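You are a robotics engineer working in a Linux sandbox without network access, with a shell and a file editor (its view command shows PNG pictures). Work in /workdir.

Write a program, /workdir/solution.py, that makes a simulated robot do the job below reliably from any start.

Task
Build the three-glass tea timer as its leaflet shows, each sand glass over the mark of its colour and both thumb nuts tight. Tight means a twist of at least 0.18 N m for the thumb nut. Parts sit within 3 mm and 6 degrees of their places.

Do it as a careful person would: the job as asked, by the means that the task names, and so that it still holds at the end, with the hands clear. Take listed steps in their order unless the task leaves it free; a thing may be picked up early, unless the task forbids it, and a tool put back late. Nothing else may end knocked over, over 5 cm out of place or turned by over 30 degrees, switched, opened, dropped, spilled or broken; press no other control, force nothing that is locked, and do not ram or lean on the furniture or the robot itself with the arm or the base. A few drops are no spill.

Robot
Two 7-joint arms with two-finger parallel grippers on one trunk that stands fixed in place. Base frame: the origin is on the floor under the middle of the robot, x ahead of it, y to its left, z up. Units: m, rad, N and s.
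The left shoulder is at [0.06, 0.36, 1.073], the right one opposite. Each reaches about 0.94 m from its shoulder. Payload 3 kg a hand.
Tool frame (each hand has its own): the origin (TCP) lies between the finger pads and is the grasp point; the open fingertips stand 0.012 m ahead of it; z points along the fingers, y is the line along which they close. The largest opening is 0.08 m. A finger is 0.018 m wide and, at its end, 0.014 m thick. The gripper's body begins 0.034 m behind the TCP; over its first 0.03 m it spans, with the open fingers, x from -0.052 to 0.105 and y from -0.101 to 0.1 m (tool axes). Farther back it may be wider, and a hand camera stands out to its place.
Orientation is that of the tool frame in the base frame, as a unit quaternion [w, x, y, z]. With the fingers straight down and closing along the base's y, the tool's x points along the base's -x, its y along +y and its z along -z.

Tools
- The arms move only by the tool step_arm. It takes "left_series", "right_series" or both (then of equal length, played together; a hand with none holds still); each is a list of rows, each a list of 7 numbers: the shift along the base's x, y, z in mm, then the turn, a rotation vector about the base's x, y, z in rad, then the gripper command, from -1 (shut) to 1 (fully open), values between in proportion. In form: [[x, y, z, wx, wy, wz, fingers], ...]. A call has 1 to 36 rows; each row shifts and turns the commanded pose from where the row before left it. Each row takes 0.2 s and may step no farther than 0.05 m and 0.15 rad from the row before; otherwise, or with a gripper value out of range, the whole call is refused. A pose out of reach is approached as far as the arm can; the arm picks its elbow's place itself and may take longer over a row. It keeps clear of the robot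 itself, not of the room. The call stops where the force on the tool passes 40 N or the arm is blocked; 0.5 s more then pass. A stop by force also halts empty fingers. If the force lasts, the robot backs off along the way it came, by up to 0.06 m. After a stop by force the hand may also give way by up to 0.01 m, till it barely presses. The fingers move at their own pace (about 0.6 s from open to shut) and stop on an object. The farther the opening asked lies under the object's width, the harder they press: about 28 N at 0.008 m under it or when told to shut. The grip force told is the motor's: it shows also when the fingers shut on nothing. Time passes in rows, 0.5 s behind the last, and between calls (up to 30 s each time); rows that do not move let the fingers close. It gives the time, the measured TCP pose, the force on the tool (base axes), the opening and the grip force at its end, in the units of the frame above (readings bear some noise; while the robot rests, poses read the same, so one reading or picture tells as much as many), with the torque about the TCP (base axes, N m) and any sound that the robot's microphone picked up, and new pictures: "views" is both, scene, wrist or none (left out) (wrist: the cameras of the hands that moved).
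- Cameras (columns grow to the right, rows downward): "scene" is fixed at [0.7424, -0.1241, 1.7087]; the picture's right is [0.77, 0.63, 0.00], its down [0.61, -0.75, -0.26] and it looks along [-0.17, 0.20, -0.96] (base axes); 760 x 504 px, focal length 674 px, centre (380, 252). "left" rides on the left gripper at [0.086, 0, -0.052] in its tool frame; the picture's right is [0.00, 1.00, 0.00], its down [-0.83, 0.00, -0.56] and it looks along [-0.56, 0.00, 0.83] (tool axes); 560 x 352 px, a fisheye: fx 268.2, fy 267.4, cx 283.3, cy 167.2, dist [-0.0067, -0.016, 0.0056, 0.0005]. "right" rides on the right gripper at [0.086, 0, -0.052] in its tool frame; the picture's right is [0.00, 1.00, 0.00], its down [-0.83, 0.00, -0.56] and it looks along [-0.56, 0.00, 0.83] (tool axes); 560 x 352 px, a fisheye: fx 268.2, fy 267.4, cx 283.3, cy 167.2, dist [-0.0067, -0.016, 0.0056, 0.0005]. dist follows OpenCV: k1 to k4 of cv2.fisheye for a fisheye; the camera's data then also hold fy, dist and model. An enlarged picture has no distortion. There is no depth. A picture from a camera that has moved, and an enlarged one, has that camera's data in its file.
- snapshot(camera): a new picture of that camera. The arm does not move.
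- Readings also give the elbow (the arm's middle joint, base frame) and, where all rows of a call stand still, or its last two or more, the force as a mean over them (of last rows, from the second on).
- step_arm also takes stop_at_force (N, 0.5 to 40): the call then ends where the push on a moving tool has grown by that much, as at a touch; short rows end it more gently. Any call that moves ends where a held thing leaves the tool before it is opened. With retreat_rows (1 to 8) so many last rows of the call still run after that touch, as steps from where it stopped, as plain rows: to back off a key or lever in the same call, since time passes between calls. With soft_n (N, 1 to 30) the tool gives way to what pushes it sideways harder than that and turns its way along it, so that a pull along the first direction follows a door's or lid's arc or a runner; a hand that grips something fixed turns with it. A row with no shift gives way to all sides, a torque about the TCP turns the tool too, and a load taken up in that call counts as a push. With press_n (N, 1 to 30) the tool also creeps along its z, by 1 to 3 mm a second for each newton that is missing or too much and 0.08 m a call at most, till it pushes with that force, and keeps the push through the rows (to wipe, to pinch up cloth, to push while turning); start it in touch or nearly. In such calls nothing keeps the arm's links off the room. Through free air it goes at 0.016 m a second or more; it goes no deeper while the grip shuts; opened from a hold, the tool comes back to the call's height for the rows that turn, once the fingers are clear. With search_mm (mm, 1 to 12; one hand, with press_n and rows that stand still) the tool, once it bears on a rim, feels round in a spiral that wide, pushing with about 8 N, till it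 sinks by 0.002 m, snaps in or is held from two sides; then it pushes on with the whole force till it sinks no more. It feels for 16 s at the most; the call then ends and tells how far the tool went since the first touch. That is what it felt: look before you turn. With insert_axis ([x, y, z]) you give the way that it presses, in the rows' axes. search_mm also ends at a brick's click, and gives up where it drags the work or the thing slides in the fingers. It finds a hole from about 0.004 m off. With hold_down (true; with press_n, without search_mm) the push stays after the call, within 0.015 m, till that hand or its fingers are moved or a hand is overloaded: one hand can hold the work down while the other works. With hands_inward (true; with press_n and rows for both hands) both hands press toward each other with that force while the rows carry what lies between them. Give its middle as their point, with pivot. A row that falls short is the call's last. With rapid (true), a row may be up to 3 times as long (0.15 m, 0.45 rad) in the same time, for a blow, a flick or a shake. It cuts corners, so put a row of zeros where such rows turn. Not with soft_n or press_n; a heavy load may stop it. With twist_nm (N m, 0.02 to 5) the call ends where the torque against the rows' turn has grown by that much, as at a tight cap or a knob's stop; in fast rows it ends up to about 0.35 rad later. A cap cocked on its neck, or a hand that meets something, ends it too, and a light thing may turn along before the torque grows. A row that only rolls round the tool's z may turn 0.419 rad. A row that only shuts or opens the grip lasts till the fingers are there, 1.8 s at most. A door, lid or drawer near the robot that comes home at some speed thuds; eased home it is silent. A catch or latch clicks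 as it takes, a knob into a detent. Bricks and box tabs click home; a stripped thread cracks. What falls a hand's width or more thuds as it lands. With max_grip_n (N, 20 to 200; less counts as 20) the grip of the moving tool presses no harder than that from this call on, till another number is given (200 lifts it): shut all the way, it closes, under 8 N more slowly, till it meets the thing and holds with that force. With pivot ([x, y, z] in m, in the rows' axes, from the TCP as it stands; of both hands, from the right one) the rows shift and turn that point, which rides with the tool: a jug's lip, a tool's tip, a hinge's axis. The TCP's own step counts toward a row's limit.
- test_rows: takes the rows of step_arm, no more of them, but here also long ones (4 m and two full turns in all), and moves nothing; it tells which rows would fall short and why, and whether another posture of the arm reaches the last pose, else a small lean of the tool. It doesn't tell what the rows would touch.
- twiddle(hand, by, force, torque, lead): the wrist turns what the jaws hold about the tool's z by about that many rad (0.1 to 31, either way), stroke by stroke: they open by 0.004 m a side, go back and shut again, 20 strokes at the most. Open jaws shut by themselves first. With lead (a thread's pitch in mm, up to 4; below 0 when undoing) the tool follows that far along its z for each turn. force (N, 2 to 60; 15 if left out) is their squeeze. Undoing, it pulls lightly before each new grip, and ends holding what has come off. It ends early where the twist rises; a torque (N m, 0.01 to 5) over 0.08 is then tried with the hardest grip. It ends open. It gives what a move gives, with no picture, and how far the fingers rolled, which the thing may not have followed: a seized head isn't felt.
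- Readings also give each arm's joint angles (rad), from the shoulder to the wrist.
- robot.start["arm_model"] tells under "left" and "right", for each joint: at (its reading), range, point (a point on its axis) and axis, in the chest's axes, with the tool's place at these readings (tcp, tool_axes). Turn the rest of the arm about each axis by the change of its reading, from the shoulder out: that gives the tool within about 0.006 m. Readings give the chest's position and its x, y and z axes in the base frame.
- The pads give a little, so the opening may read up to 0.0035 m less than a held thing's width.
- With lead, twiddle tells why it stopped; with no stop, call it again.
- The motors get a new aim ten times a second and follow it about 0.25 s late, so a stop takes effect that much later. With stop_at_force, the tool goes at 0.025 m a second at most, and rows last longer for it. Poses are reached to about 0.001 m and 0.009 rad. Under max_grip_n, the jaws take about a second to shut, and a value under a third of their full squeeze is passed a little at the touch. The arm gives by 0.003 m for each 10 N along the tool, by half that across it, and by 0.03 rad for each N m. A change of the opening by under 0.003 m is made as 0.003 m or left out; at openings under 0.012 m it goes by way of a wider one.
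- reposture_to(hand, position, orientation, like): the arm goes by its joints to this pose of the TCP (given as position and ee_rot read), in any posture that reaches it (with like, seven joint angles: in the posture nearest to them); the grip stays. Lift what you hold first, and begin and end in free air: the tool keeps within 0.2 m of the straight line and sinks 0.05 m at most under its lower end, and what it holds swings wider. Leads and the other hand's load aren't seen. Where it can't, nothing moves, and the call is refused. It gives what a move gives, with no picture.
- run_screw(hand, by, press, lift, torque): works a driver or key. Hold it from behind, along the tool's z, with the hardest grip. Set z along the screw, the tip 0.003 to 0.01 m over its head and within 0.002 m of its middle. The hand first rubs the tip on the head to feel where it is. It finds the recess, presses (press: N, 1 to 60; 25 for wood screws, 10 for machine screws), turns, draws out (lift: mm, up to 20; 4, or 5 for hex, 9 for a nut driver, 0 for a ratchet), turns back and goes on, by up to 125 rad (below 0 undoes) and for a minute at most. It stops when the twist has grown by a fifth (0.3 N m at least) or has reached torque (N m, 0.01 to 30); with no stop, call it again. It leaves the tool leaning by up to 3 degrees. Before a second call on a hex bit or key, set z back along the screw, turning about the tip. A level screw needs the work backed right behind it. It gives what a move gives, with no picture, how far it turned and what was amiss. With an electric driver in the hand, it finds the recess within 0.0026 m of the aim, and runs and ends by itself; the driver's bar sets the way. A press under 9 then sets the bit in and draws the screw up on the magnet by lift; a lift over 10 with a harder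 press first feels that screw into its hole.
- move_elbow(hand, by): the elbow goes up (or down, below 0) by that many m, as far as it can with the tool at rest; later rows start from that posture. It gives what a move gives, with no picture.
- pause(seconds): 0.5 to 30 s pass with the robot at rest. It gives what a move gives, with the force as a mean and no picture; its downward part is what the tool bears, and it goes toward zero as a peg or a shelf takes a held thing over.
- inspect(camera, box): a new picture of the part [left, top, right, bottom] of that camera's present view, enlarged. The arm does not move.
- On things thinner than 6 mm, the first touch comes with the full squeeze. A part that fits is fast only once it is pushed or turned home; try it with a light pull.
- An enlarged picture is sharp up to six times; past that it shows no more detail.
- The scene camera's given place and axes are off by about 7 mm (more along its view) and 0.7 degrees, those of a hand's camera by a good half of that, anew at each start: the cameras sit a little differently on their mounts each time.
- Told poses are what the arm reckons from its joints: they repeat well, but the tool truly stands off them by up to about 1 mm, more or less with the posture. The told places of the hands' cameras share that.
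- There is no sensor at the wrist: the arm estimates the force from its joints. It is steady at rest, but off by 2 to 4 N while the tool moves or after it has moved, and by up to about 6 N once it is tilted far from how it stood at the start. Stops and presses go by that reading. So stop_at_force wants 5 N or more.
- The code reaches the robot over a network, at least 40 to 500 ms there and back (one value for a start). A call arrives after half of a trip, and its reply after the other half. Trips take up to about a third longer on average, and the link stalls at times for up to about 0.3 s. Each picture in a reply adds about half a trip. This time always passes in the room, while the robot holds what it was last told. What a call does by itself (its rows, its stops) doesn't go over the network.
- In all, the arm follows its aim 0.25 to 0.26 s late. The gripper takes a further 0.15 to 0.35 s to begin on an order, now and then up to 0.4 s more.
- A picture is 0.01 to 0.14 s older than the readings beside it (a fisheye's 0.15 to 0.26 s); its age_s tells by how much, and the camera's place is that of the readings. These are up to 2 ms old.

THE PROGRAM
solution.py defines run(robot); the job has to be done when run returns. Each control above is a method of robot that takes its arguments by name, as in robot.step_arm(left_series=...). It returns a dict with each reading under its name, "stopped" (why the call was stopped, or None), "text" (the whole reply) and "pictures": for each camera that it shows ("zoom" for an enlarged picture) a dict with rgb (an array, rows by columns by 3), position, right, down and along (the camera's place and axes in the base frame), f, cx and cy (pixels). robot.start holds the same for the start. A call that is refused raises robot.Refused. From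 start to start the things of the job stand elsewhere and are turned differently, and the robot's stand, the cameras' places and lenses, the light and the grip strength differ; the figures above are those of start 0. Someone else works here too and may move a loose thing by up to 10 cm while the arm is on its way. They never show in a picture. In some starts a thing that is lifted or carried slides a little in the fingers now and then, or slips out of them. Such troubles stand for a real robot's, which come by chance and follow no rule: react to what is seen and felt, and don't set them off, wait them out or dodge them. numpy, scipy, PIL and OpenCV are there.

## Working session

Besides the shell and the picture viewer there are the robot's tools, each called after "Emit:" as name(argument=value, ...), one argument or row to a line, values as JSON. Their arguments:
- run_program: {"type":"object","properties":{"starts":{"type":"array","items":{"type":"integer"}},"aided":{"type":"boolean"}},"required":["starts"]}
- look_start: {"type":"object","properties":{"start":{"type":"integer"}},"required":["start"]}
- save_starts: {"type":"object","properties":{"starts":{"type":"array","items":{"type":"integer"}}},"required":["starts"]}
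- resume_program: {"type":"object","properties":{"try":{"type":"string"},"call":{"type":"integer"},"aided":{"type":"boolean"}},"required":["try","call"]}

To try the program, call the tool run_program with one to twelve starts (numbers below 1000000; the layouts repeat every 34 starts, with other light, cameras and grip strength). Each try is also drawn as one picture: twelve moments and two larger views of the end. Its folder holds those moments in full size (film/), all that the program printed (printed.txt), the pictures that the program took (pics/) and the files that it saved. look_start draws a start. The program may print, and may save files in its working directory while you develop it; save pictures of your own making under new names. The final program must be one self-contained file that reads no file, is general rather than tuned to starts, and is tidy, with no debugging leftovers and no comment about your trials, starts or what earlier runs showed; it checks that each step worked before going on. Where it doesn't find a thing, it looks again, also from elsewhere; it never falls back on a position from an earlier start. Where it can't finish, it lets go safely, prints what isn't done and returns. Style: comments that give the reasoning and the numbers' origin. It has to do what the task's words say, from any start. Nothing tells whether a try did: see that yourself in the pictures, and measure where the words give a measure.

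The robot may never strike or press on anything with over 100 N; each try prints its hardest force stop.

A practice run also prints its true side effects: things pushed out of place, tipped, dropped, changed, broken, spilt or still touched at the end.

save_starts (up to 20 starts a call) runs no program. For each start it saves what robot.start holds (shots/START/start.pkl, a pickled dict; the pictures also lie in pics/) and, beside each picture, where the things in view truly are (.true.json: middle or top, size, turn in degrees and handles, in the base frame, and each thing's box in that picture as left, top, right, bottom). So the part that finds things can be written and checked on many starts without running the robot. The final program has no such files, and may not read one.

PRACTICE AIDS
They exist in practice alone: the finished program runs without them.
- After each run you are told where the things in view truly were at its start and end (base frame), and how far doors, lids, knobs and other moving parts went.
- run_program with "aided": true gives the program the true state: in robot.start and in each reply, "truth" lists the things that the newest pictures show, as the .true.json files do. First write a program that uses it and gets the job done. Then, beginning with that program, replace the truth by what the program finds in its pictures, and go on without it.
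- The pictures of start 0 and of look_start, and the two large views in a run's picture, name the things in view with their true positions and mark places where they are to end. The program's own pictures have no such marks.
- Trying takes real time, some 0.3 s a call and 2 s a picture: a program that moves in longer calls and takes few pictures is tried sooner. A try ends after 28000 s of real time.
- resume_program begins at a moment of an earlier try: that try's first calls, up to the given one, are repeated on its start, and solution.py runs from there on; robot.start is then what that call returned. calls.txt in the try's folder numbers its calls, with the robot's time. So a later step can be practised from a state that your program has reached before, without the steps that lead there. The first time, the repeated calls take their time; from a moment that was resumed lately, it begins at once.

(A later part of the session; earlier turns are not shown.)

Emit:
run_program(
  starts=[32,4,15,20,19,31,14,28,33,1],
  aided=true,
)

```text
start 32: the program ran to its end; ended at 1240 s after 768 calls; force stops 1, the hardest at 40 N; side effects: none; picture: runs/034_start32/film.png
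truly, at the start (base frame, m): timer base middle [0.635, 0.066, 0.793], turned -53.0 degrees; green sand glass middle [0.508, -0.049, 0.787], turned 1.0 degrees; yellow sand glass middle [0.376, -0.053, 0.787], turned 1.0 degrees; red sand glass middle [0.442, -0.051, 0.787], turned 1.0 degrees; timer pillar middle [0.82, -0.022, 0.787], turned 27.0 degrees; timer pillar middle [0.883, 0.01, 0.787], turned 27.0 degrees; timer top bar middle [0.447, 0.146, 0.751], turned -17.0 degrees; thumb nut middle [0.744, 0.195, 0.738], turned 111.0 degrees; thumb nut middle [0.689, 0.207, 0.738], turned -166.0 degrees; sand glass rack middle [0.442, -0.051, 0.738], turned 1.0 degrees; leaflet middle [0.757, 0.371, 0.863], turned 3.0 degrees; ribbed rest middle [0.447, 0.146, 0.738], turned -17.0 degrees
truly, at the end (base frame, m): timer base middle [0.636, 0.064, 0.793], turned -62.0 degrees; green sand glass middle [0.621, 0.092, 0.793], turned 61.0 degrees; yellow sand glass middle [0.636, 0.064, 0.793], turned 91.0 degrees; red sand glass middle [0.651, 0.036, 0.793], turned -90.0 degrees; timer pillar middle [0.666, 0.008, 0.793], turned 28.0 degrees; timer pillar middle [0.605, 0.121, 0.793], turned -64.0 degrees; timer top bar middle [0.636, 0.065, 0.843], turned 118.0 degrees; thumb nut middle [0.666, 0.008, 0.856], turned 143.0 degrees; thumb nut middle [0.605, 0.121, 0.856], turned 67.0 degrees
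[407] Looking again: the nut is not where it was.
[1240] The timer is built; its nuts bore 0.22 and 0.22 N m.

start 4: the program ran to its end; ended at 1466 s after 843 calls; force stops 1, the hardest at 40 N; side effects: none; picture: runs/034_start4/film.png
truly, at the start (base frame, m): timer base middle [0.673, 0.046, 0.793], turned 148.0 degrees; green sand glass middle [0.577, -0.077, 0.787], turned 2.0 degrees; yellow sand glass middle [0.445, -0.082, 0.787], turned 2.0 degrees; red sand glass middle [0.511, -0.079, 0.787], turned 2.0 degrees; timer pillar middle [0.816, -0.046, 0.787], turned -22.0 degrees; timer pillar middle [0.881, -0.072, 0.787], turned -22.0 degrees; timer top bar middle [0.434, 0.078, 0.751], turned -25.0 degrees; thumb nut middle [0.635, -0.095, 0.738], turned -98.0 degrees; thumb nut middle [0.7, -0.107, 0.738], turned -44.0 degrees; leaflet middle [0.621, 0.341, 0.863], turned -1.0 degrees; ribbed rest middle [0.434, 0.078, 0.738], turned -25.0 degrees; sand glass rack middle [0.511, -0.079, 0.738], turned 2.0 degrees; peg board middle [0.849, -0.059, 0.747], turned -22.0 degrees
truly, at the end (base frame, m): timer base middle [0.678, 0.042, 0.793], turned 111.0 degrees; green sand glass middle [0.69, 0.012, 0.793], turned -20.0 degrees; yellow sand glass middle [0.677, 0.041, 0.793], turned -22.0 degrees; red sand glass middle [0.666, 0.072, 0.793], turned -36.0 degrees; timer pillar middle [0.7, -0.018, 0.793], turned -32.0 degrees; timer pillar middle [0.655, 0.101, 0.793], turned -135.0 degrees; timer top bar middle [0.678, 0.041, 0.843], turned -69.0 degrees; thumb nut middle [0.701, -0.018, 0.856], turned -150.0 degrees; thumb nut middle [0.655, 0.101, 0.856], turned -20.0 degrees
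[1466] The timer is built; its nuts bore 0.20 and 0.23 N m.

start 15: the program ran to its end; ended at 2788 s after 1450 calls; force stops 5, the hardest at 40 N; side effects: none; picture: runs/034_start15/film.png
truly, at the start (base frame, m): timer base middle [0.779, 0.162, 0.793], turned 2.0 degrees; green sand glass middle [0.502, -0.029, 0.787], turned -5.0 degrees; yellow sand glass middle [0.371, -0.019, 0.787], turned -5.0 degrees; red sand glass middle [0.437, -0.024, 0.787], turned -5.0 degrees; timer pillar middle [0.703, 0.038, 0.787], turned 20.0 degrees; timer pillar middle [0.769, 0.061, 0.787], turned 20.0 degrees; timer top bar middle [0.401, 0.169, 0.751], turned -3.0 degrees; thumb nut middle [0.783, -0.037, 0.738], turned 149.0 degrees; thumb nut middle [0.581, -0.046, 0.738], turned 0.0 degrees; leaflet middle [0.651, 0.403, 0.863], turned 15.0 degrees; sand glass rack middle [0.437, -0.024, 0.738], turned -5.0 degrees; ribbed rest middle [0.401, 0.169, 0.738], turned -3.0 degrees; peg board middle [0.736, 0.05, 0.747], turned 20.0 degrees
truly, at the end (base frame, m): timer base middle [0.61, 0.095, 0.793], turned 103.0 degrees; green sand glass middle [0.617, 0.063, 0.793], turned -20.0 degrees; yellow sand glass middle [0.61, 0.095, 0.793], turned -51.0 degrees; red sand glass middle [0.602, 0.127, 0.793], turned -23.0 degrees; timer pillar middle [0.595, 0.158, 0.793], turned 45.0 degrees; timer pillar middle [0.624, 0.033, 0.793], turned 22.0 degrees; timer top bar middle [0.609, 0.095, 0.843], turned -77.0 degrees; thumb nut middle [0.596, 0.158, 0.856], turned -120.0 degrees; thumb nut middle [0.623, 0.033, 0.856], turned 59.0 degrees
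[2788] Not done, or not shown to be: tighten a nut.

start 20: the program ran to its end; ended at 1313 s after 845 calls; force stops 3, the hardest at 40 N; side effects: none; picture: runs/034_start20/film.png
truly, at the start (base frame, m): timer base middle [0.632, -0.047, 0.793], turned 99.0 degrees; green sand glass middle [0.479, -0.086, 0.787], turned -5.0 degrees; yellow sand glass middle [0.347, -0.075, 0.787], turned -5.0 degrees; red sand glass middle [0.413, -0.081, 0.787], turned -5.0 degrees; timer pillar middle [0.762, -0.062, 0.787], turned 23.0 degrees; timer pillar middle [0.827, -0.034, 0.787], turned 23.0 degrees; timer top bar middle [0.393, 0.005, 0.751], turned -10.0 degrees; thumb nut middle [0.544, 0.011, 0.738], turned -171.0 degrees; thumb nut middle [0.619, 0.078, 0.738], turned -51.0 degrees; leaflet middle [0.547, 0.258, 0.863], turned 13.0 degrees; ribbed rest middle [0.393, 0.005, 0.738], turned -10.0 degrees; sand glass rack middle [0.413, -0.081, 0.738], turned -5.0 degrees
truly, at the end (base frame, m): timer base middle [0.632, -0.045, 0.793], turned 94.0 degrees; green sand glass middle [0.635, -0.077, 0.793], turned 45.0 degrees; yellow sand glass middle [0.632, -0.045, 0.793], turned 31.0 degrees; red sand glass middle [0.63, -0.013, 0.793], turned 30.0 degrees; timer pillar middle [0.638, -0.109, 0.793], turned 14.0 degrees; timer pillar middle [0.627, 0.018, 0.793], turned 29.0 degrees; timer top bar middle [0.633, -0.045, 0.843], turned 95.0 degrees; thumb nut middle [0.637, -0.109, 0.856], turned -83.0 degrees; thumb nut middle [0.627, 0.019, 0.856], turned 80.0 degrees
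[1313] The timer is built; its nuts bore 0.23 and 0.19 N m.

start 19: the program ran to its end; ended at 1284 s after 721 calls; force stops 0; side effects: none; picture: runs/034_start19/film.png
truly, at the start (base frame, m): timer base middle [0.674, 0.089, 0.793], turned -122.0 degrees; green sand glass middle [0.536, -0.085, 0.787], turned -2.0 degrees; yellow sand glass middle [0.404, -0.08, 0.787], turned -2.0 degrees; red sand glass middle [0.47, -0.082, 0.787], turned -2.0 degrees; timer pillar middle [0.781, -0.084, 0.787], turned 3.0 degrees; timer pillar middle [0.851, -0.08, 0.787], turned 3.0 degrees; timer top bar middle [0.453, 0.11, 0.751], turned -18.0 degrees; thumb nut middle [0.843, 0.041, 0.738], turned -33.0 degrees; thumb nut middle [0.718, -0.042, 0.738], turned 62.0 degrees; ribbed rest middle [0.453, 0.11, 0.738], turned -18.0 degrees; leaflet middle [0.645, 0.333, 0.863], turned 1.0 degrees; sand glass rack middle [0.47, -0.082, 0.738], turned -2.0 degrees; peg board middle [0.816, -0.082, 0.747], turned 3.0 degrees
truly, at the end (base frame, m): timer base middle [0.619, -0.023, 0.793], turned -62.0 degrees; green sand glass middle [0.604, 0.005, 0.793], turned 70.0 degrees; yellow sand glass middle [0.619, -0.023, 0.793], turned 54.0 degrees; red sand glass middle [0.634, -0.051, 0.793], turned -64.0 degrees; timer pillar middle [0.649, -0.079, 0.793], turned 15.0 degrees; timer pillar middle [0.588, 0.034, 0.793], turned 1.0 degrees; timer top bar middle [0.619, -0.023, 0.843], turned 119.0 degrees; thumb nut middle [0.589, 0.034, 0.856], turned -96.0 degrees; thumb nut middle [0.649, -0.08, 0.856], turned -28.0 degrees
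[1284] The timer is built; its nuts bore 0.24 and 0.29 N m.

start 31: the program ran to its end; ended at 1087 s after 713 calls; force stops 0; side effects: none; picture: runs/034_start31/film.png
truly, at the start (base frame, m): timer base middle [0.607, 0.066, 0.793], turned -39.0 degrees; green sand glass middle [0.497, -0.063, 0.787], turned 6.0 degrees; yellow sand glass middle [0.366, -0.077, 0.787], turned 6.0 degrees; red sand glass middle [0.431, -0.07, 0.787], turned 6.0 degrees; timer pillar middle [0.748, -0.097, 0.787], turned 1.0 degrees; timer pillar middle [0.818, -0.096, 0.787], turned 1.0 degrees; timer top bar middle [0.412, 0.042, 0.751], turned -28.0 degrees; thumb nut middle [0.668, -0.068, 0.738], turned -141.0 degrees; thumb nut middle [0.882, -0.097, 0.738], turned 123.0 degrees; leaflet middle [0.552, 0.344, 0.863], turned -14.0 degrees; peg board middle [0.783, -0.097, 0.747], turned 1.0 degrees; sand glass rack middle [0.431, -0.07, 0.738], turned 6.0 degrees; ribbed rest middle [0.412, 0.042, 0.738], turned -28.0 degrees
truly, at the end (base frame, m): timer base middle [0.608, 0.064, 0.793], turned -74.0 degrees; green sand glass middle [0.6, 0.095, 0.793], turned -85.0 degrees; yellow sand glass middle [0.609, 0.064, 0.793], turned -83.0 degrees; red sand glass middle [0.617, 0.034, 0.793], turned -96.0 degrees; timer pillar middle [0.626, 0.003, 0.793], turned -13.0 degrees; timer pillar middle [0.591, 0.126, 0.793], turned -14.0 degrees; timer top bar middle [0.609, 0.065, 0.843], turned -74.0 degrees; thumb nut middle [0.591, 0.126, 0.856], turned -28.0 degrees; thumb nut middle [0.626, 0.002, 0.856], turned -118.0 degrees; leaflet middle [0.552, 0.344, 0.863], turned -14.0 degrees
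[1087] The timer is built; its nuts bore 0.23 and 0.24 N m.

start 14: the program ran to its end; ended at 1165 s after 731 calls; force stops 0; side effects: none; picture: runs/034_start14/film.png
truly, at the start (base frame, m): timer base middle [0.734, 0.105, 0.793], turned -30.0 degrees; green sand glass middle [0.576, -0.076, 0.787], turned -4.0 degrees; yellow sand glass middle [0.445, -0.067, 0.787], turned -4.0 degrees; red sand glass middle [0.511, -0.071, 0.787], turned -4.0 degrees; timer pillar middle [0.748, -0.087, 0.787], turned 3.0 degrees; timer pillar middle [0.818, -0.083, 0.787], turned 3.0 degrees; timer top bar middle [0.5, 0.041, 0.751], turned 26.0 degrees; thumb nut middle [0.9, -0.118, 0.738], turned -160.0 degrees; thumb nut middle [0.744, -0.007, 0.738], turned 2.0 degrees; ribbed rest middle [0.5, 0.041, 0.738], turned 26.0 degrees; leaflet middle [0.707, 0.324, 0.863], turned -5.0 degrees; sand glass rack middle [0.511, -0.071, 0.738], turned -4.0 degrees; peg board middle [0.783, -0.085, 0.747], turned 3.0 degrees
truly, at the end (base frame, m): timer base middle [0.73, 0.056, 0.793], turned -98.0 degrees; green sand glass middle [0.735, 0.088, 0.793], turned -40.0 degrees; yellow sand glass middle [0.731, 0.056, 0.793], turned -70.0 degrees; red sand glass middle [0.726, 0.024, 0.793], turned -38.0 degrees; timer pillar middle [0.722, -0.007, 0.793], turned -35.0 degrees; timer pillar middle [0.74, 0.12, 0.793], turned -35.0 degrees; timer top bar middle [0.731, 0.056, 0.843], turned -98.0 degrees; thumb nut middle [0.722, -0.007, 0.856], turned 150.0 degrees; thumb nut middle [0.739, 0.12, 0.856], turned 180.0 degrees
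[1165] The timer is built; its nuts bore 0.23 and 0.27 N m.

start 28: the program ran to its end; ended at 1491 s after 786 calls; force stops 0; side effects: none; picture: runs/034_start28/film.png
truly, at the start (base frame, m): timer base middle [0.766, 0.128, 0.793], turned -91.0 degrees; green sand glass middle [0.63, 0.207, 0.787], turned -86.0 degrees; yellow sand glass middle [0.62, 0.338, 0.787], turned -86.0 degrees; red sand glass middle [0.625, 0.272, 0.787], turned -86.0 degrees; timer pillar middle [0.701, -0.06, 0.787], turned -126.0 degrees; timer pillar middle [0.66, -0.117, 0.787], turned -126.0 degrees; timer top bar middle [0.751, 0.355, 0.751], turned -89.0 degrees; thumb nut middle [0.587, 0.139, 0.738], turned 73.0 degrees; thumb nut middle [0.607, -0.228, 0.738], turned 96.0 degrees; small hibiscus syrup bottle middle [0.662, -0.3, 0.79], turned -90.0 degrees; peg board middle [0.68, -0.088, 0.747], turned -126.0 degrees; sand glass rack middle [0.625, 0.272, 0.738], turned -86.0 degrees; small tea syrup bottle middle [0.752, -0.22, 0.79], turned -90.0 degrees; ribbed rest middle [0.751, 0.355, 0.738], turned -89.0 degrees; small mint syrup bottle middle [0.792, -0.3, 0.79], turned -90.0 degrees
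truly, at the end (base frame, m): timer base middle [0.723, 0.085, 0.793], turned -98.0 degrees; green sand glass middle [0.727, 0.117, 0.793], turned -152.0 degrees; yellow sand glass middle [0.724, 0.085, 0.793], turned -167.0 degrees; red sand glass middle [0.719, 0.052, 0.793], turned -108.0 degrees; timer pillar middle [0.731, 0.148, 0.793], turned -119.0 degrees; timer pillar middle [0.714, 0.021, 0.793], turned -59.0 degrees; timer top bar middle [0.723, 0.084, 0.843], turned 83.0 degrees; thumb nut middle [0.714, 0.021, 0.856], turned -20.0 degrees; thumb nut middle [0.731, 0.148, 0.856], turned 179.0 degrees
[1491] The timer is built; its nuts bore 0.19 and 0.23 N m.

start 33: the program ran to its end; ended at 3303 s after 1784 calls; force stops 7, the hardest at 40 N; side effects: none; picture: runs/034_start33/film.png
truly, at the start (base frame, m): timer base middle [0.787, 0.08, 0.793], turned 157.0 degrees; green sand glass middle [0.529, -0.098, 0.787], turned -8.0 degrees; yellow sand glass middle [0.398, -0.08, 0.787], turned -8.0 degrees; red sand glass middle [0.464, -0.089, 0.787], turned -8.0 degrees; timer pillar middle [0.683, -0.02, 0.787], turned -3.0 degrees; timer pillar middle [0.753, -0.023, 0.787], turned -3.0 degrees; timer top bar middle [0.442, 0.082, 0.751], turned 0.0 degrees; thumb nut middle [0.618, 0.012, 0.738], turned 34.0 degrees; thumb nut middle [0.717, -0.09, 0.738], turned 66.0 degrees; leaflet middle [0.641, 0.283, 0.863], turned -7.0 degrees; sand glass rack middle [0.464, -0.089, 0.738], turned -8.0 degrees; peg board middle [0.718, -0.022, 0.747], turned -3.0 degrees; ribbed rest middle [0.442, 0.082, 0.738], turned 0.0 degrees
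truly, at the end (base frame, m): timer base middle [0.325, 0.102, 0.793], turned 47.0 degrees; green sand glass middle [0.304, 0.08, 0.793], turned -8.0 degrees; yellow sand glass middle [0.325, 0.103, 0.793], turned -77.0 degrees; red sand glass middle [0.347, 0.126, 0.793], turned -21.0 degrees; timer pillar middle [0.282, 0.056, 0.793], turned -74.0 degrees; timer pillar middle [0.369, 0.15, 0.793], turned -18.0 degrees; timer top bar middle [0.325, 0.103, 0.843], turned 47.0 degrees; thumb nut middle [0.281, 0.056, 0.856], turned -60.0 degrees; thumb nut middle [0.369, 0.149, 0.856], turned 9.0 degrees; ribbed rest middle [0.497, 0.133, 0.738], turned -61.0 degrees; sand glass rack middle [0.464, -0.089, 0.738], turned -8.0 degrees; leaflet middle [0.641, 0.283, 0.863], turned -7.0 degrees; peg board middle [0.718, -0.022, 0.747], turned -3.0 degrees
[383] Looking again: the yellow glass is not in the fingers.
[547] Looking again: the yellow glass is not in its seat.
[918] Looking again: the timer did not slide along.
[1020] Looking again: the right hand did not get where it should (out of reach).
[1178] Looking again: the right hand did not get where it should (out of reach).
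[1289] Looking again: the right hand did not get where it should (out of reach).
[1404] Looking again: the right hand did not get where it should (out of reach).
[1481] Looking again: the fingers met something on their way down beside the bar.
[1560] Looking again: the fingers met something on their way down beside the bar.
[1671] Looking again: the right hand did not get where it should (out of reach).
[3303]      ~^^^^^^^^^^^^^^^
  File "solution.py", line 2272, in g
    log('>', name, show(self, *a)); return f(self, *a, **k)
                                           ~^^^^^^^^^^^^^^^
  File "solution.py", line 2121, in tighten
    arm.set_opening(HANDLING["nut"].opening)
    ~~~~~~~~~~~~~~~^^^^^^^^^^^^^^^^^^^^^^^^^
  File "solution.py", line 311, in set_opening
    self.call("step_arm", **{f"{self.name}_series": [[0.0] * 6 + [self.fingers]]})
    ~~~~~~~~~^^^^^^^^^^^^^^^^^^^^^^^^^^^^^^^^^^^^^^^^^^^^^^^^^^^^^^^^^^^^^^^^^^^^^
  File "solution.py", line 2213, in call
    if STATE['t'] > CAP: raise TimeoutError('dev cap')
                         ^^^^^^^^^^^^^^^^^^^^^^^^^^^^^
TimeoutError: dev cap

start 1: the program ran to its end; ended at 1059 s after 676 calls; force stops 0; side effects: none; picture: runs/034_start1/film.png
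truly, at the start (base frame, m): timer base middle [0.779, 0.166, 0.793], turned 178.0 degrees; green sand glass middle [0.498, -0.02, 0.787], turned -4.0 degrees; yellow sand glass middle [0.367, -0.012, 0.787], turned -4.0 degrees; red sand glass middle [0.432, -0.016, 0.787], turned -4.0 degrees; timer pillar middle [0.734, 0.037, 0.787], turned -4.0 degrees; timer pillar middle [0.804, 0.032, 0.787], turned -4.0 degrees; timer top bar middle [0.44, 0.169, 0.751], turned 20.0 degrees; thumb nut middle [0.58, -0.016, 0.738], turned -99.0 degrees; thumb nut middle [0.513, 0.087, 0.738], turned 154.0 degrees; leaflet middle [0.62, 0.366, 0.863], turned -7.0 degrees; peg board middle [0.769, 0.035, 0.747], turned -4.0 degrees; ribbed rest middle [0.44, 0.169, 0.738], turned 20.0 degrees; sand glass rack middle [0.432, -0.016, 0.738], turned -4.0 degrees
truly, at the end (base frame, m): timer base middle [0.65, 0.02, 0.793], turned -101.0 degrees; green sand glass middle [0.656, 0.051, 0.793], turned -48.0 degrees; yellow sand glass middle [0.65, 0.019, 0.793], turned -46.0 degrees; red sand glass middle [0.643, -0.012, 0.793], turned -30.0 degrees; timer pillar middle [0.637, -0.043, 0.793], turned -11.0 degrees; timer pillar middle [0.662, 0.082, 0.793], turned 1.0 degrees; timer top bar middle [0.65, 0.02, 0.843], turned -101.0 degrees; thumb nut middle [0.637, -0.043, 0.856], turned -154.0 degrees; thumb nut middle [0.662, 0.082, 0.856], turned 147.0 degrees
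[1059] The timer is built; its nuts bore 0.22 and 0.25 N m.
```

```bash
cd /workdir; ls runs | tail -14; cat tmp/g3.py; grep -E "elbow|leant|PRINT" runs/034_start*/log.txt | cut -c1-220
```

```text
030_start4
031_start4
032_start4
033_start4
034_start1
034_start14
034_start15
034_start19
034_start20
034_start28
034_start31
034_start32
034_start33
034_start4
import re,sys
wrap=lambda a:(a+180)%360-180
for f in sys.argv[1:]:
    L=open(f+'/log.txt').read().splitlines()
    print('==',f,[re.search(r'\(\[(.*?)\]',l).group(1) for l in L if '] take_stock' in l][:1]); last=None; out=[]; d=''; tot=0; stop=''
    for l in L:
        m=re.search(r'rel (-?[\d.]+) nz ([\d.]+) byaw (-?[\d.]+)',l)
        if '> screw_home' in l:
            if out: print('  ',' '.join(out))
            out=[re.search(r"'(\w+) cost",l).group(1)[0]+re.search(r"', (-?)0.064",l).group(1)]; tot=0
        if 'see_timer' in l and 'fit' in l:
            v=[float(x) for x in re.search(r' d \[(.*?)\]',l).group(1).split()]; d=(v[0]**2+v[1]**2)**.5
            if out and d>3: out.append(f'<{d:.0f}>')
        if 'passed its limit' in l: stop='#'
        if 'left the tool' in l: stop='^'
        if '] stroke' in l and m:
            a=re.search(r'stroke (\d+) P(\d+) T (-?[\d.]+) slack ([\d.]+)',l); r=float(m.group(1)); g=l.split(' g ')[1].split()[0]; ang=int(a.group(1)); t=-wrap(r-last+ang)+ang
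            if ang==30 and float(a.group(4))==0: tot+=t; out.append(f"{'p' if a.group(2)!='0' else ''}{t:.0f}:{100*float(a.group(3)):.0f}{stop}")
            elif abs(t-ang)>12 or stop: out.append(f'[{t:.0f}/{ang}{stop}]')
            stop=''
        if m: last=float(m.group(1))
        if '] tighten' in l and out: out.append(f'= {tot:.0f} g{g}'); print('  ',' '.join(out)); out=[]
        if 'PRINT Look' in l and out: out.append('!'+re.sub(r'.*again: ','',l)[:32]+f' = {tot:.0f} g{g}'); print('  ',' '.join(out)); out=[]
    print('  ',' '.join(out))
runs/034_start1/log.txt:[1059 #676] PRINT The timer is built; its nuts bore 0.22 and 0.25 N m.
runs/034_start14/log.txt:[1165 #731] PRINT The timer is built; its nuts bore 0.23 and 0.27 N m.
runs/034_start15/log.txt:[2788 #1450] PRINT Not done, or not shown to be: tighten a nut.
runs/034_start19/log.txt:[499 #262]    elbow left [0.3451, 0.4191, 1.2209] [0.6089, 0.131, 0.775] -30 20
runs/034_start19/log.txt:[1284 #721] PRINT The timer is built; its nuts bore 0.24 and 0.29 N m.
runs/034_start20/log.txt:[1313 #845] PRINT The timer is built; its nuts bore 0.23 and 0.19 N m.
runs/034_start28/log.txt:[1491 #786] PRINT The timer is built; its nuts bore 0.19 and 0.23 N m.
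runs/034_start31/log.txt:[1087 #713] PRINT The timer is built; its nuts bore 0.23 and 0.24 N m.
runs/034_start32/log.txt:[407 #231] PRINT Looking again: the nut is not where it was.
runs/034_start32/log.txt:[1240 #768] PRINT The timer is built; its nuts bore 0.22 and 0.22 N m.
runs/034_start33/log.txt:[383 #185] PRINT Looking again: the yellow glass is not in the fingers.
runs/034_start33/log.txt:[547 #259] PRINT Looking again: the yellow glass is not in its seat.
runs/034_start33/log.txt:[918 #440] PRINT Looking again: the timer did not slide along.
runs/034_start33/log.txt:[1020 #479] PRINT Looking again: the right hand did not get where it should (out of reach).
runs/034_start33/log.txt:[1178 #540] PRINT Looking again: the right hand did not get where it should (out of reach).
runs/034_start33/log.txt:[1289 #585] PRINT Looking again: the right hand did not get where it should (out of reach).
runs/034_start33/log.txt:[1404 #630] PRINT Looking again: the right hand did not get where it should (out of reach).
runs/034_start33/log.txt:[1481 #665] PRINT Looking again: the fingers met something on their way down beside the bar.
runs/034_start33/log.txt:[1560 #700] PRINT Looking again: the fingers met something on their way down beside the bar.
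runs/034_start33/log.txt:[1671 #745] PRINT Looking again: the right hand did not get where it should (out of reach).
runs/034_start33/log.txt:[3303 #1784] PRINT      ~^^^^^^^^^^^^^^^
runs/034_start4/log.txt:[1466 #843] PRINT The timer is built; its nuts bore 0.20 and 0.23 N m.
```

```bash
cd /workdir; python3 tmp/g3.py runs/034_start* | cut -c1-260
```

```text
== runs/034_start1 ['20.3, 22.3']
   r- 28:12 27:18 7:18 4:26 3:16 3:12 p4:22 = 76 g28.9
   l 30:19 14:21 18:18 5:25 5:26 = 72 g29.2
   
== runs/034_start14 ['23.2, 23.1']
   l- 28:18 29:23 14:10 5:2 12:22 3:22 5:28 = 96 g32.2
   r <3> 29:13 30:20 12:21 6:10 6:10 8:27 p6:31 = 97 g31.9
   
== runs/034_start15 ['16.4, 14.1']
   r- 17:5 8:3 6:12 3:14 2:5 2:4 4:10 3:4 3:10 2:4 2:8 2:4 2:4 2:4 1:5 2:10 p4:19 p1:0# p2:14 p3:10 p0:-11# p3:0 = 74 g21.1
   r- 2:15 <7> 1:1 <3> 3:6 2:9 1:7 2:2 1:5 1:3 1:0 2:9 2:15 p2:25# <4> p0:-2 p1:1 p-1:-4 p1:8 p3:10 = 24 g21.1
   l <5> 21:11 14:12 4:14 <3> 2:3 2:19 3:14 2:5 3:17 p4:16 <4> p0:-1 p0:-1# p3:17 <4> p0:-2 <4> p-1:0# = 57 g20.8
   l 1:-1 <4> 3:2 2:16 1:-1 2:-4 2:13 3:9 1:-0 2:13 2:15 3:12 p3:27 p3:28 <4> = 28 g20.6
   
== runs/034_start19 ['23.5, 23.5']
   l 29:7 25:13 12:21 6:21 7:17 6:12 p2:29 p1:20 p5:39 = 93 g29.8
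   r- <3> 26:14 25:11 12:0 13:24 5:24 = 81 g30.3
   
== runs/034_start20 ['17.8, 17.2']
   l- 23:13 22:14 3:7 1:7 2:9 3:14 p4:23 p4:22 <3> = 62 g22.2
   r <4> <3> <3> <3> 24:5 7:3 2:6 14:18 3:16 3:19 3:5 3:17 1:20 p0:0 p6:12 p4:16# p1:-0# p4:14 p3:14# = 78 g21.9
   
== runs/034_start28 ['22.3, 22.7']
   l 29:1 18:12 19:28 5:20 3:20 3:23 = 77 g33.6
   r- <4> <4> <4> 28:15 15:19 24:11 3:10 3:12 4:14 p4:19 p4:17 p2:14 p3:1 p4:26 p-1:0 = 93 g34.2
   
== runs/034_start31 ['26.6, 27.2']
   l- <4> 29:12 22:10 15:26 3:20 7:12 6:16 p2:12 p2:23 = 86 g33.5
   r 27:6 29:14 21:18 6:31 4:24 <3> = 87 g34.0
   
== runs/034_start32 ['28.3, 27.9']
   l- 24:11 28:17 18:12 5:17 5:21 5:21 p-1:-2# p3:30 p2:20 p4:22 = 93 g36.1
   r <3> 25:-1 29:16 22:10 5:16 5:28 3:22 = 89 g35.9
   
== runs/034_start33 ['17.1, 19.9']
   r- 28:17 12:-8 5:7 5:13 3:11 4:4 2:8 4:5 3:7 p4:10 p5:8 p5:7 p4:17 p5:17 p4:8 = 93 g26.6
   r <4> 25:7 25:19 8:21 3:6 6:12 4:12 6:20 p-1:-17# p1:0# p0:-0# p-1:-3# p0:-2# p3:19 = 79 g26.9
   r- 3:19 <4> 2:11 3:9 3:7 3:3 1:-3 3:2 1:2 4:9 2:4 3:18 p0:-19# p3:24 p1:0#
== runs/034_start4 ['14.6, 16.2']
   l- 28:13 11:18 12:5 3:10 2:7 3:5 3:13 2:0 3:16 p1:-7# p3:17 p3:20 p2:26 p3:18 p3:16 <4> = 82 g20.2
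   r 15:9 24:16 4:18 2:11 3:1 6:18 5:17 p9:28 p5:20 p3:23 = 76 g19.9
   
```

```bash
cd /workdir; grep -vE "\] (   fit|find |lower|settle|stroke|press|   reposture)" runs/034_start33/log.txt | cut -c1-250 | sed -n 1,140p
```

```text
[0 #0] > take_stock 
[67 #40] calibrate right 0.84 [ 0.0014  0.0011  0.0052 -0.0021 -0.0004  0.0053] [0.7887 0.0788 0.7295] err [ 1.7 -1.2 -0.5] -0.1
[103 #59] calibrate left 0.93 [-0.0044 -0.003   0.0034  0.0046 -0.0024  0.0039] [0.786  0.0802 0.7301] err [-1.   0.2  0.1] 0.2
[103 #59] take_stock ([17.1, 19.9], []) cpu 15
[103 #59] base_move left base [0.7854 0.08   0.7298] lean 0 -> (array([ 0.308 , -0.024 ,  0.7298]), 0) tilt 0>0 yaw 67>-0 cost 0.1 cpu 37
[103 #59] > pick left base [0.7854 0.08   0.7298] lean 0 -> (array([ 0.308 , -0.024 ,  0.7298]), 0) tilt 0>0 yaw 67>-0 cost 0.1
[159 #72] pick (0.0056, 27.1) 
[159 #72] > put_down left base [0.7854 0.08   0.7298] lean 0 -> (array([ 0.308 , -0.024 ,  0.7298]), 0) tilt 0>0 yaw 67>-0 cost 0.1
[171 #75]    stop left [0.308, 0.0389, 0.8522] [-1.7, -1.7, 0.0] stopped in row 7 (left hand): the force on the tool changed by as much
[174 #77]    stop left [0.3082, 0.0392, 0.8522] [-2.6, -0.7, 0.5] stopped in row 2 (left hand): the force on the tool changed by as much
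[177 #79] > pick left pillar [ 0.6818 -0.0223  0.7868] lean 0 -> Seat(kind='pillar', x=0.064, colour='') tilt 0>0 yaw -30>-60 cost 0.2
[201 #92] pick (0.0144, 26.7) 
[201 #92] > fit_in 
[221 #100]    stop left [0.3084, -0.0894, 0.8294] [0.1, -1.1, -0.8] stopped in row 21 (left hand): the force on the tool changed by as muc
[224 #102]    stop left [0.3078, -0.0888, 0.8294] [-0.2, -1.5, -0.9] stopped in row 2 (left hand): the force on the tool changed by as much
[229 #106] > pick right pillar [ 0.7517 -0.0254  0.7868] lean 0 -> Seat(kind='pillar', x=-0.064, colour='') tilt 0>0 yaw 30>60 cost 0.4
[259 #121] pick (0.0144, 27.2) 
[259 #121] > fit_in 
[284 #133]    stop right [0.3081, 0.0402, 0.8298] [1.9, -1.2, 0.5] stopped in row 21 (right hand): the force on the tool changed by as mu
[287 #135]    stop right [0.3076, 0.0395, 0.8298] [2.9, -0.8, -0.3] stopped in row 1 (right hand): the force on the tool changed by as muc
[318 #149] read_marks ('red', 'yellow', 'green') 
[318 #149] > pick right red glass [ 0.4619 -0.089   0.7873] lean 0 -> Seat(kind='glass', x=-0.032, colour='red') tilt 0>0 yaw 30>60 cost 0.2
[339 #160] pick (0.0232, 27.3) 
[339 #160] > fit_in 
[360 #171]    stop right [0.3078, 0.0089, 0.8317] [0.8, -1.0, 0.8] stopped in row 1 (right hand): the force on the tool changed by as muc
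[362 #173]    stop right [0.3078, 0.0086, 0.8315] [0.8, -0.4, 1.3] stopped in row 2 (right hand): the force on the tool changed by as muc
[367 #177] > pick right yellow glass [ 0.3961 -0.0801  0.7873] lean 0 -> Seat(kind='glass', x=0.0, colour='yellow') tilt 0>0 yaw -30>75 cost 0.2
[383 #185] PRINT Looking again: the yellow glass is not in the fingers.
[383 #185] > take_stock 
[387 #187]    stop right [0.3984, -0.08, 0.8483] [1.6, -1.7, -0.3] stopped in row 7 (right hand): the force on the tool changed by as muc
[389 #189]    stop right [0.3983, -0.0799, 0.8484] [1.4, -1.6, -0.2] stopped in row 2 (right hand): the force on the tool changed by as muc
[434 #214] take_stock ([17.1, 19.9], [('yellow glass', array([ 0.398, -0.08 ,  0.787]), 0, False, 'err [1.1 0.1 0.3]')]) cpu 21
[434 #214] > examine ('yellow glass', array([ 0.3981, -0.0799,  0.7873]), 0)
[488 #227]    rest20 yellow glass [ 0.3981 -0.0799  0.7873] lean 0 -> (array([ 0.3962, -0.0801,  0.7885]), 'lean 0', 'err [-0.8 -0.1  1.5]') cpu 3
[488 #227] > pick left yellow glass [ 0.3962 -0.0801  0.7885] lean 0 -> Seat(kind='glass', x=0.0, colour='yellow') tilt 0>0 yaw -43>-75 cost 0.2
[517 #240] pick (0.0232, 26.8) 
[517 #240] > fit_in 
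[536 #250]    stop left [0.3074, -0.0248, 0.8335] [-0.7, -1.0, -0.3] stopped in row 5 (left hand): the force on the tool changed by as much
[539 #252]    stop left [0.3074, -0.0247, 0.8336] [-1.3, -1.7, -1.2] stopped in row 2 (left hand): the force on the tool changed by as much
[540 #253]    stop left [0.3074, -0.0247, 0.8336] [-0.9, -1.4, -0.1] stopped in row 1 (left hand): the force on the tool changed by as much
[542 #255]    stop left [0.3076, -0.0248, 0.8335] [-0.8, -0.6, -0.6] stopped in row 2 (left hand): the force on the tool changed by as much
[547 #259] PRINT Looking again: the yellow glass is not in its seat.
[547 #259] > take_stock 
[590 #284] take_stock ([17.1, 19.9], [('yellow glass', array([ 0.305, -0.023,  0.793]), 0, False, 'err [-1.9  0.8  0.5]')]) cpu 19
[590 #284] > examine ('yellow glass', array([ 0.3051, -0.0232,  0.7935]), 0)
[640 #297]    rest26 yellow glass [ 0.3051 -0.0232  0.7935] lean 0 -> (array([ 0.3084, -0.0242,  0.7934]), 'lean 0', 'err [ 1.4 -0.2  0.4]') cpu 3
[640 #297] > pick right green glass [ 0.5279 -0.0989  0.7873] lean 0 -> Seat(kind='glass', x=0.032, colour='green') tilt 0>0 yaw 30>75 cost 0.2
[663 #308] pick (0.0232, 27.5) 
[663 #308] > fit_in 
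[685 #319]    stop right [0.3086, -0.0559, 0.8318] [2.4, -1.2, 2.0] stopped in row 1 (right hand): the force on the tool changed by as muc
[688 #321]    stop right [0.3086, -0.0558, 0.8317] [2.1, -1.9, 1.3] stopped in row 2 (right hand): the force on the tool changed by as muc
[692 #325] > pick right bar [0.4405 0.0829 0.7508] lean 0 -> Seat(kind='bar', x=0.0, colour='') tilt 0>0 yaw -0>90 cost 0.3
[714 #336] pick (0.0392, 26.7) 
[714 #336] > fit_in 
[733 #347]    stop right [0.308, -0.0235, 0.8447] [0.6, -1.5, 0.3] stopped in row 4 (right hand): the force on the tool changed by as muc
[736 #349]    stop right [0.3077, -0.0234, 0.8447] [0.3, -0.8, -0.2] stopped in row 1 (right hand): the force on the tool changed by as muc
[741 #353] > pick right nut [ 0.7137 -0.0906  0.7378] lean 0 -> Seat(kind='nut', x=-0.064, colour='') tilt 0>0 yaw 90>238 cost 0.2
[758 #361] pick (0.0264, 27.0) 
[758 #361] > fit_in 
[781 #372]    stop right [0.3076, 0.0399, 0.8696] [1.3, -1.1, 0.8] stopped in row 5 (right hand): the force on the tool changed by as muc
[783 #374]    stop right [0.3075, 0.0398, 0.8697] [1.6, -0.3, 1.1] stopped in row 4 (right hand): the force on the tool changed by as muc
[803 #384] check_nut 0.0054 rel -145.0 nz 0.8610 byaw 89.0 
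[803 #384] start_nut (True, [0.3074, 0.0401, 0.9195], 270, 'rel -145.0 nz 0.8610 byaw 89.0') 
[803 #384] > pick left nut [0.6171 0.011  0.7378] lean 0 -> Seat(kind='nut', x=0.064, colour='') tilt 0>0 yaw -30>29 cost 0.4
[835 #399] pick (0.026, 26.8) 
[835 #399] > fit_in 
[853 #409]    stop left [0.3041, -0.0877, 0.8704] [-0.8, 0.5, -0.4] stopped in row 5 (left hand): the force on the tool changed by as much
[856 #411]    stop left [0.3035, -0.0875, 0.8704] [-1.1, -1.6, -0.9] stopped in row 4 (left hand): the force on the tool changed by as much
[875 #421] check_nut 0.0054 rel 98.0 nz 0.8610 byaw 88.0 
[875 #421] start_nut (True, [0.3041, -0.0872, 0.92], 270, 'rel 98.0 nz 0.8610 byaw 88.0') 
[875 #421] > tighten [Seat(kind='nut', x=-0.064, colour=''), Seat(kind='nut', x=0.064, colour='')]
[918 #440] PRINT Looking again: the timer did not slide along.
[918 #440] > take_stock 
[966 #465] take_stock ([17.1, 19.9], []) cpu 5
[966 #465] > tighten [Seat(kind='nut', x=-0.064, colour=''), Seat(kind='nut', x=0.064, colour='')]
[995 #471]    text right hand out of reach, approached as far as the arm can: row 22 (row 22: the arm would meet the other arm; short by 0.024 m and 0.0 rad)
[1010 #474]    text right hand out of reach, approached as far as the arm can: row 22 (row 22: the arm would meet the other arm; short by 0.026 m and 0.0 rad)
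[1020 #479] PRINT Looking again: the right hand did not get where it should (out of reach).
[1020 #479] > take_stock 
[1063 #504] take_stock ([17.1, 19.9], []) cpu 6
[1063 #504] > tighten [Seat(kind='nut', x=-0.064, colour=''), Seat(kind='nut', x=0.064, colour='')]
[1113 #520] slide_timer right goal [0.3708 0.1429 0.7293] -152 got [0.3739 0.1414 0.7292] -153 
[1146 #531]    text right hand out of reach, approached as far as the arm can: row 4 (row 4: the arm would meet the other arm; short by 0.009 m and 0.0 rad)
[1165 #535]    text right hand out of reach, approached as far as the arm can: row 4 (row 4: the arm would meet the other arm; short by 0.006 m and 0.0 rad)
[1178 #540] PRINT Looking again: the right hand did not get where it should (out of reach).
[1178 #540] > take_stock 
[1219 #565] take_stock ([17.1, 19.9], []) cpu 6
[1219 #565] > tighten [Seat(kind='nut', x=-0.064, colour=''), Seat(kind='nut', x=0.064, colour='')]
[1259 #576]    text right hand out of reach, approached as far as the arm can: row 5 (row 5: the arm would meet the other arm; short by 0.02 m and 0.0 rad)
[1277 #580]    text right hand out of reach, approached as far as the arm can: row 5 (row 5: the arm would meet the other arm; short by 0.02 m and 0.0 rad)
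[1289 #585] PRINT Looking again: the right hand did not get where it should (out of reach).
[1289 #585] > take_stock 
[1334 #610] take_stock ([17.1, 19.9], []) cpu 6
[1334 #610] > tighten [Seat(kind='nut', x=-0.064, colour=''), Seat(kind='nut', x=0.064, colour='')]
[1375 #621]    text right hand out of reach, approached as far as the arm can: row 4 (row 4: the arm would meet the other arm; short by 0.015 m and 0.0 rad)
[1392 #625]    text right hand out of reach, approached as far as the arm can: row 4 (row 4: the arm would meet the other arm; short by 0.011 m and 0.0 rad)
[1404 #630] PRINT Looking again: the right hand did not get where it should (out of reach).
[1404 #630] > take_stock 
[1447 #655] take_stock ([17.1, 19.9], []) cpu 6
[1447 #655] > tighten [Seat(kind='nut', x=-0.064, colour=''), Seat(kind='nut', x=0.064, colour='')]
[1478 #663]    stop left [0.2898, 0.1479, 0.8553] [-1.3, -0.4, -1.7] stopped in row 11 (left hand): the force on the tool changed by as muc
[1481 #665]    stop left [0.2899, 0.1474, 0.8548] [-0.5, -0.1, -1.5] stopped in row 2 (left hand): the force on the tool changed by as much
[1481 #665] PRINT Looking again: the fingers met something on their way down beside the bar.
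[1481 #665] > take_stock 
[1526 #690] take_stock ([17.1, 19.9], []) cpu 6
[1526 #690] > tighten [Seat(kind='nut', x=-0.064, colour=''), Seat(kind='nut', x=0.064, colour='')]
[1558 #698]    stop left [0.2924, 0.1485, 0.8568] [-1.6, -3.4, 0.3] stopped in row 11 (left hand): the force on the tool changed by as muc
[1560 #700]    stop left [0.2923, 0.1499, 0.8577] [-1.9, -0.8, -1.6] stopped in row 2 (left hand): the force on the tool changed by as much
[1560 #700] PRINT Looking again: the fingers met something on their way down beside the bar.
[1560 #700] > take_stock 
[1601 #725] take_stock ([17.1, 19.9], []) cpu 5
[1601 #725] > tighten [Seat(kind='nut', x=-0.064, colour=''), Seat(kind='nut', x=0.064, colour='')]
[1641 #736]    text right hand out of reach, approached as far as the arm can: row 5 (row 5: the arm would meet the other arm; short by 0.03 m and 0.0 rad)
[1658 #740]    text right hand out of reach, approached as far as the arm can: row 5 (row 5: the arm would meet the other arm; short by 0.03 m and 0.0 rad)
[1671 #745] PRINT Looking again: the right hand did not get where it should (out of reach).
[1671 #745] > take_stock 
[1715 #770] take_stock ([17.1, 19.9], []) cpu 6
[1715 #770] > tighten [Seat(kind='nut', x=-0.064, colour=''), Seat(kind='nut', x=0.064, colour='')]
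[1755 #782] check_nut 0.0054 rel -145.0 nz 0.8610 byaw 27.0 
[1759 #784] > screw_home ('right cost 10.6 first [0.4261 0.1703 0.8627] 100 stroke 105 stop [0.2858 0.1501 0.851 ] -123 -60', -0.064)
[2356 #1181] check_nut 0.0000 rel -8.0 nz 0.8560 byaw 25.0 
[2367 #1186] tighten dict_values([[np.float64(0.1685208637217395)], []]) cpu 24
[2367 #1186] > tighten [Seat(kind='nut', x=-0.064, colour=''), Seat(kind='nut', x=0.064, colour='')]
[2398 #1200] slide_timer left goal [0.3291 0.1033 0.7281] -125 got [0.3259 0.1034 0.7297] -126 
[2420 #1208] check_nut 0.0054 rel 101.0 nz 0.8610 byaw 54.0 
[2424 #1210] > screw_home ('right cost 1.5 first [0.2885 0.0515 0.8632] 91 stroke 105 stop [0.4034 0.1343 0.8525] 24 -45', 0.064)
[2855 #1508]    stop right [0.2886, 0.054, 0.8641] [0.1, -1.5, 0.1] stopped in row 16 (right hand): the force on the tool passed its limit
[2876 #1523]    stop right [0.287, 0.0517, 0.8645] [-1.3, -1.1, 0.6] stopped in row 15 (right hand): the force on the tool passed its limit
[2896 #1538]    stop right [0.2867, 0.0517, 0.8642] [-1.6, -1.0, -0.5] stopped in row 15 (right hand): the force on the tool passed its limit
[2917 #1553]    stop right [0.2865, 0.0513, 0.8643] [-1.1, -2.5, 2.8] stopped in row 16 (right hand): the force on the tool passed its limit
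[2937 #1568]    stop right [0.2868, 0.0505, 0.8643] [-1.4, -2.1, 2.5] stopped in row 13 (right hand): the force on the tool passed its limit
[2969 #1590] check_nut 0.0000 rel -108.0 nz 0.8560 byaw 50.0 
[2981 #1595] tighten dict_values([[np.float64(0.1685208637217395)], [np.float64(0.2039523715862191)]]) cpu 22
[2981 #1595] > tighten [Seat(kind='nut', x=-0.064, colour='')]
[3012 #1604] check_nut 0.0000 rel -7.0 nz 0.8560 byaw 50.0 
[3016 #1606] > screw_home ('right cost 2.8 first [0.3707 0.148  0.8627] 239 stroke 270 stop [0.2493 0.0749 0.851 ] -161 -60', -0.064)
[3244 #1741]    stop right [0.3716, 0.1472, 0.8643] [2.0, 0.8, 1.5] stopped in row 10 (right hand): the force on the tool passed its limit
[3288 #1773]    stop right [0.3712, 0.1506, 0.8642] [1.9, -1.5, 0.5] stopped in row 5 (right hand): the force on the tool passed its limit 
[3303 #1784] PRINT      ~^^^^^^^^^^^^^^^
  File "solution.py", line 2272, in g
```

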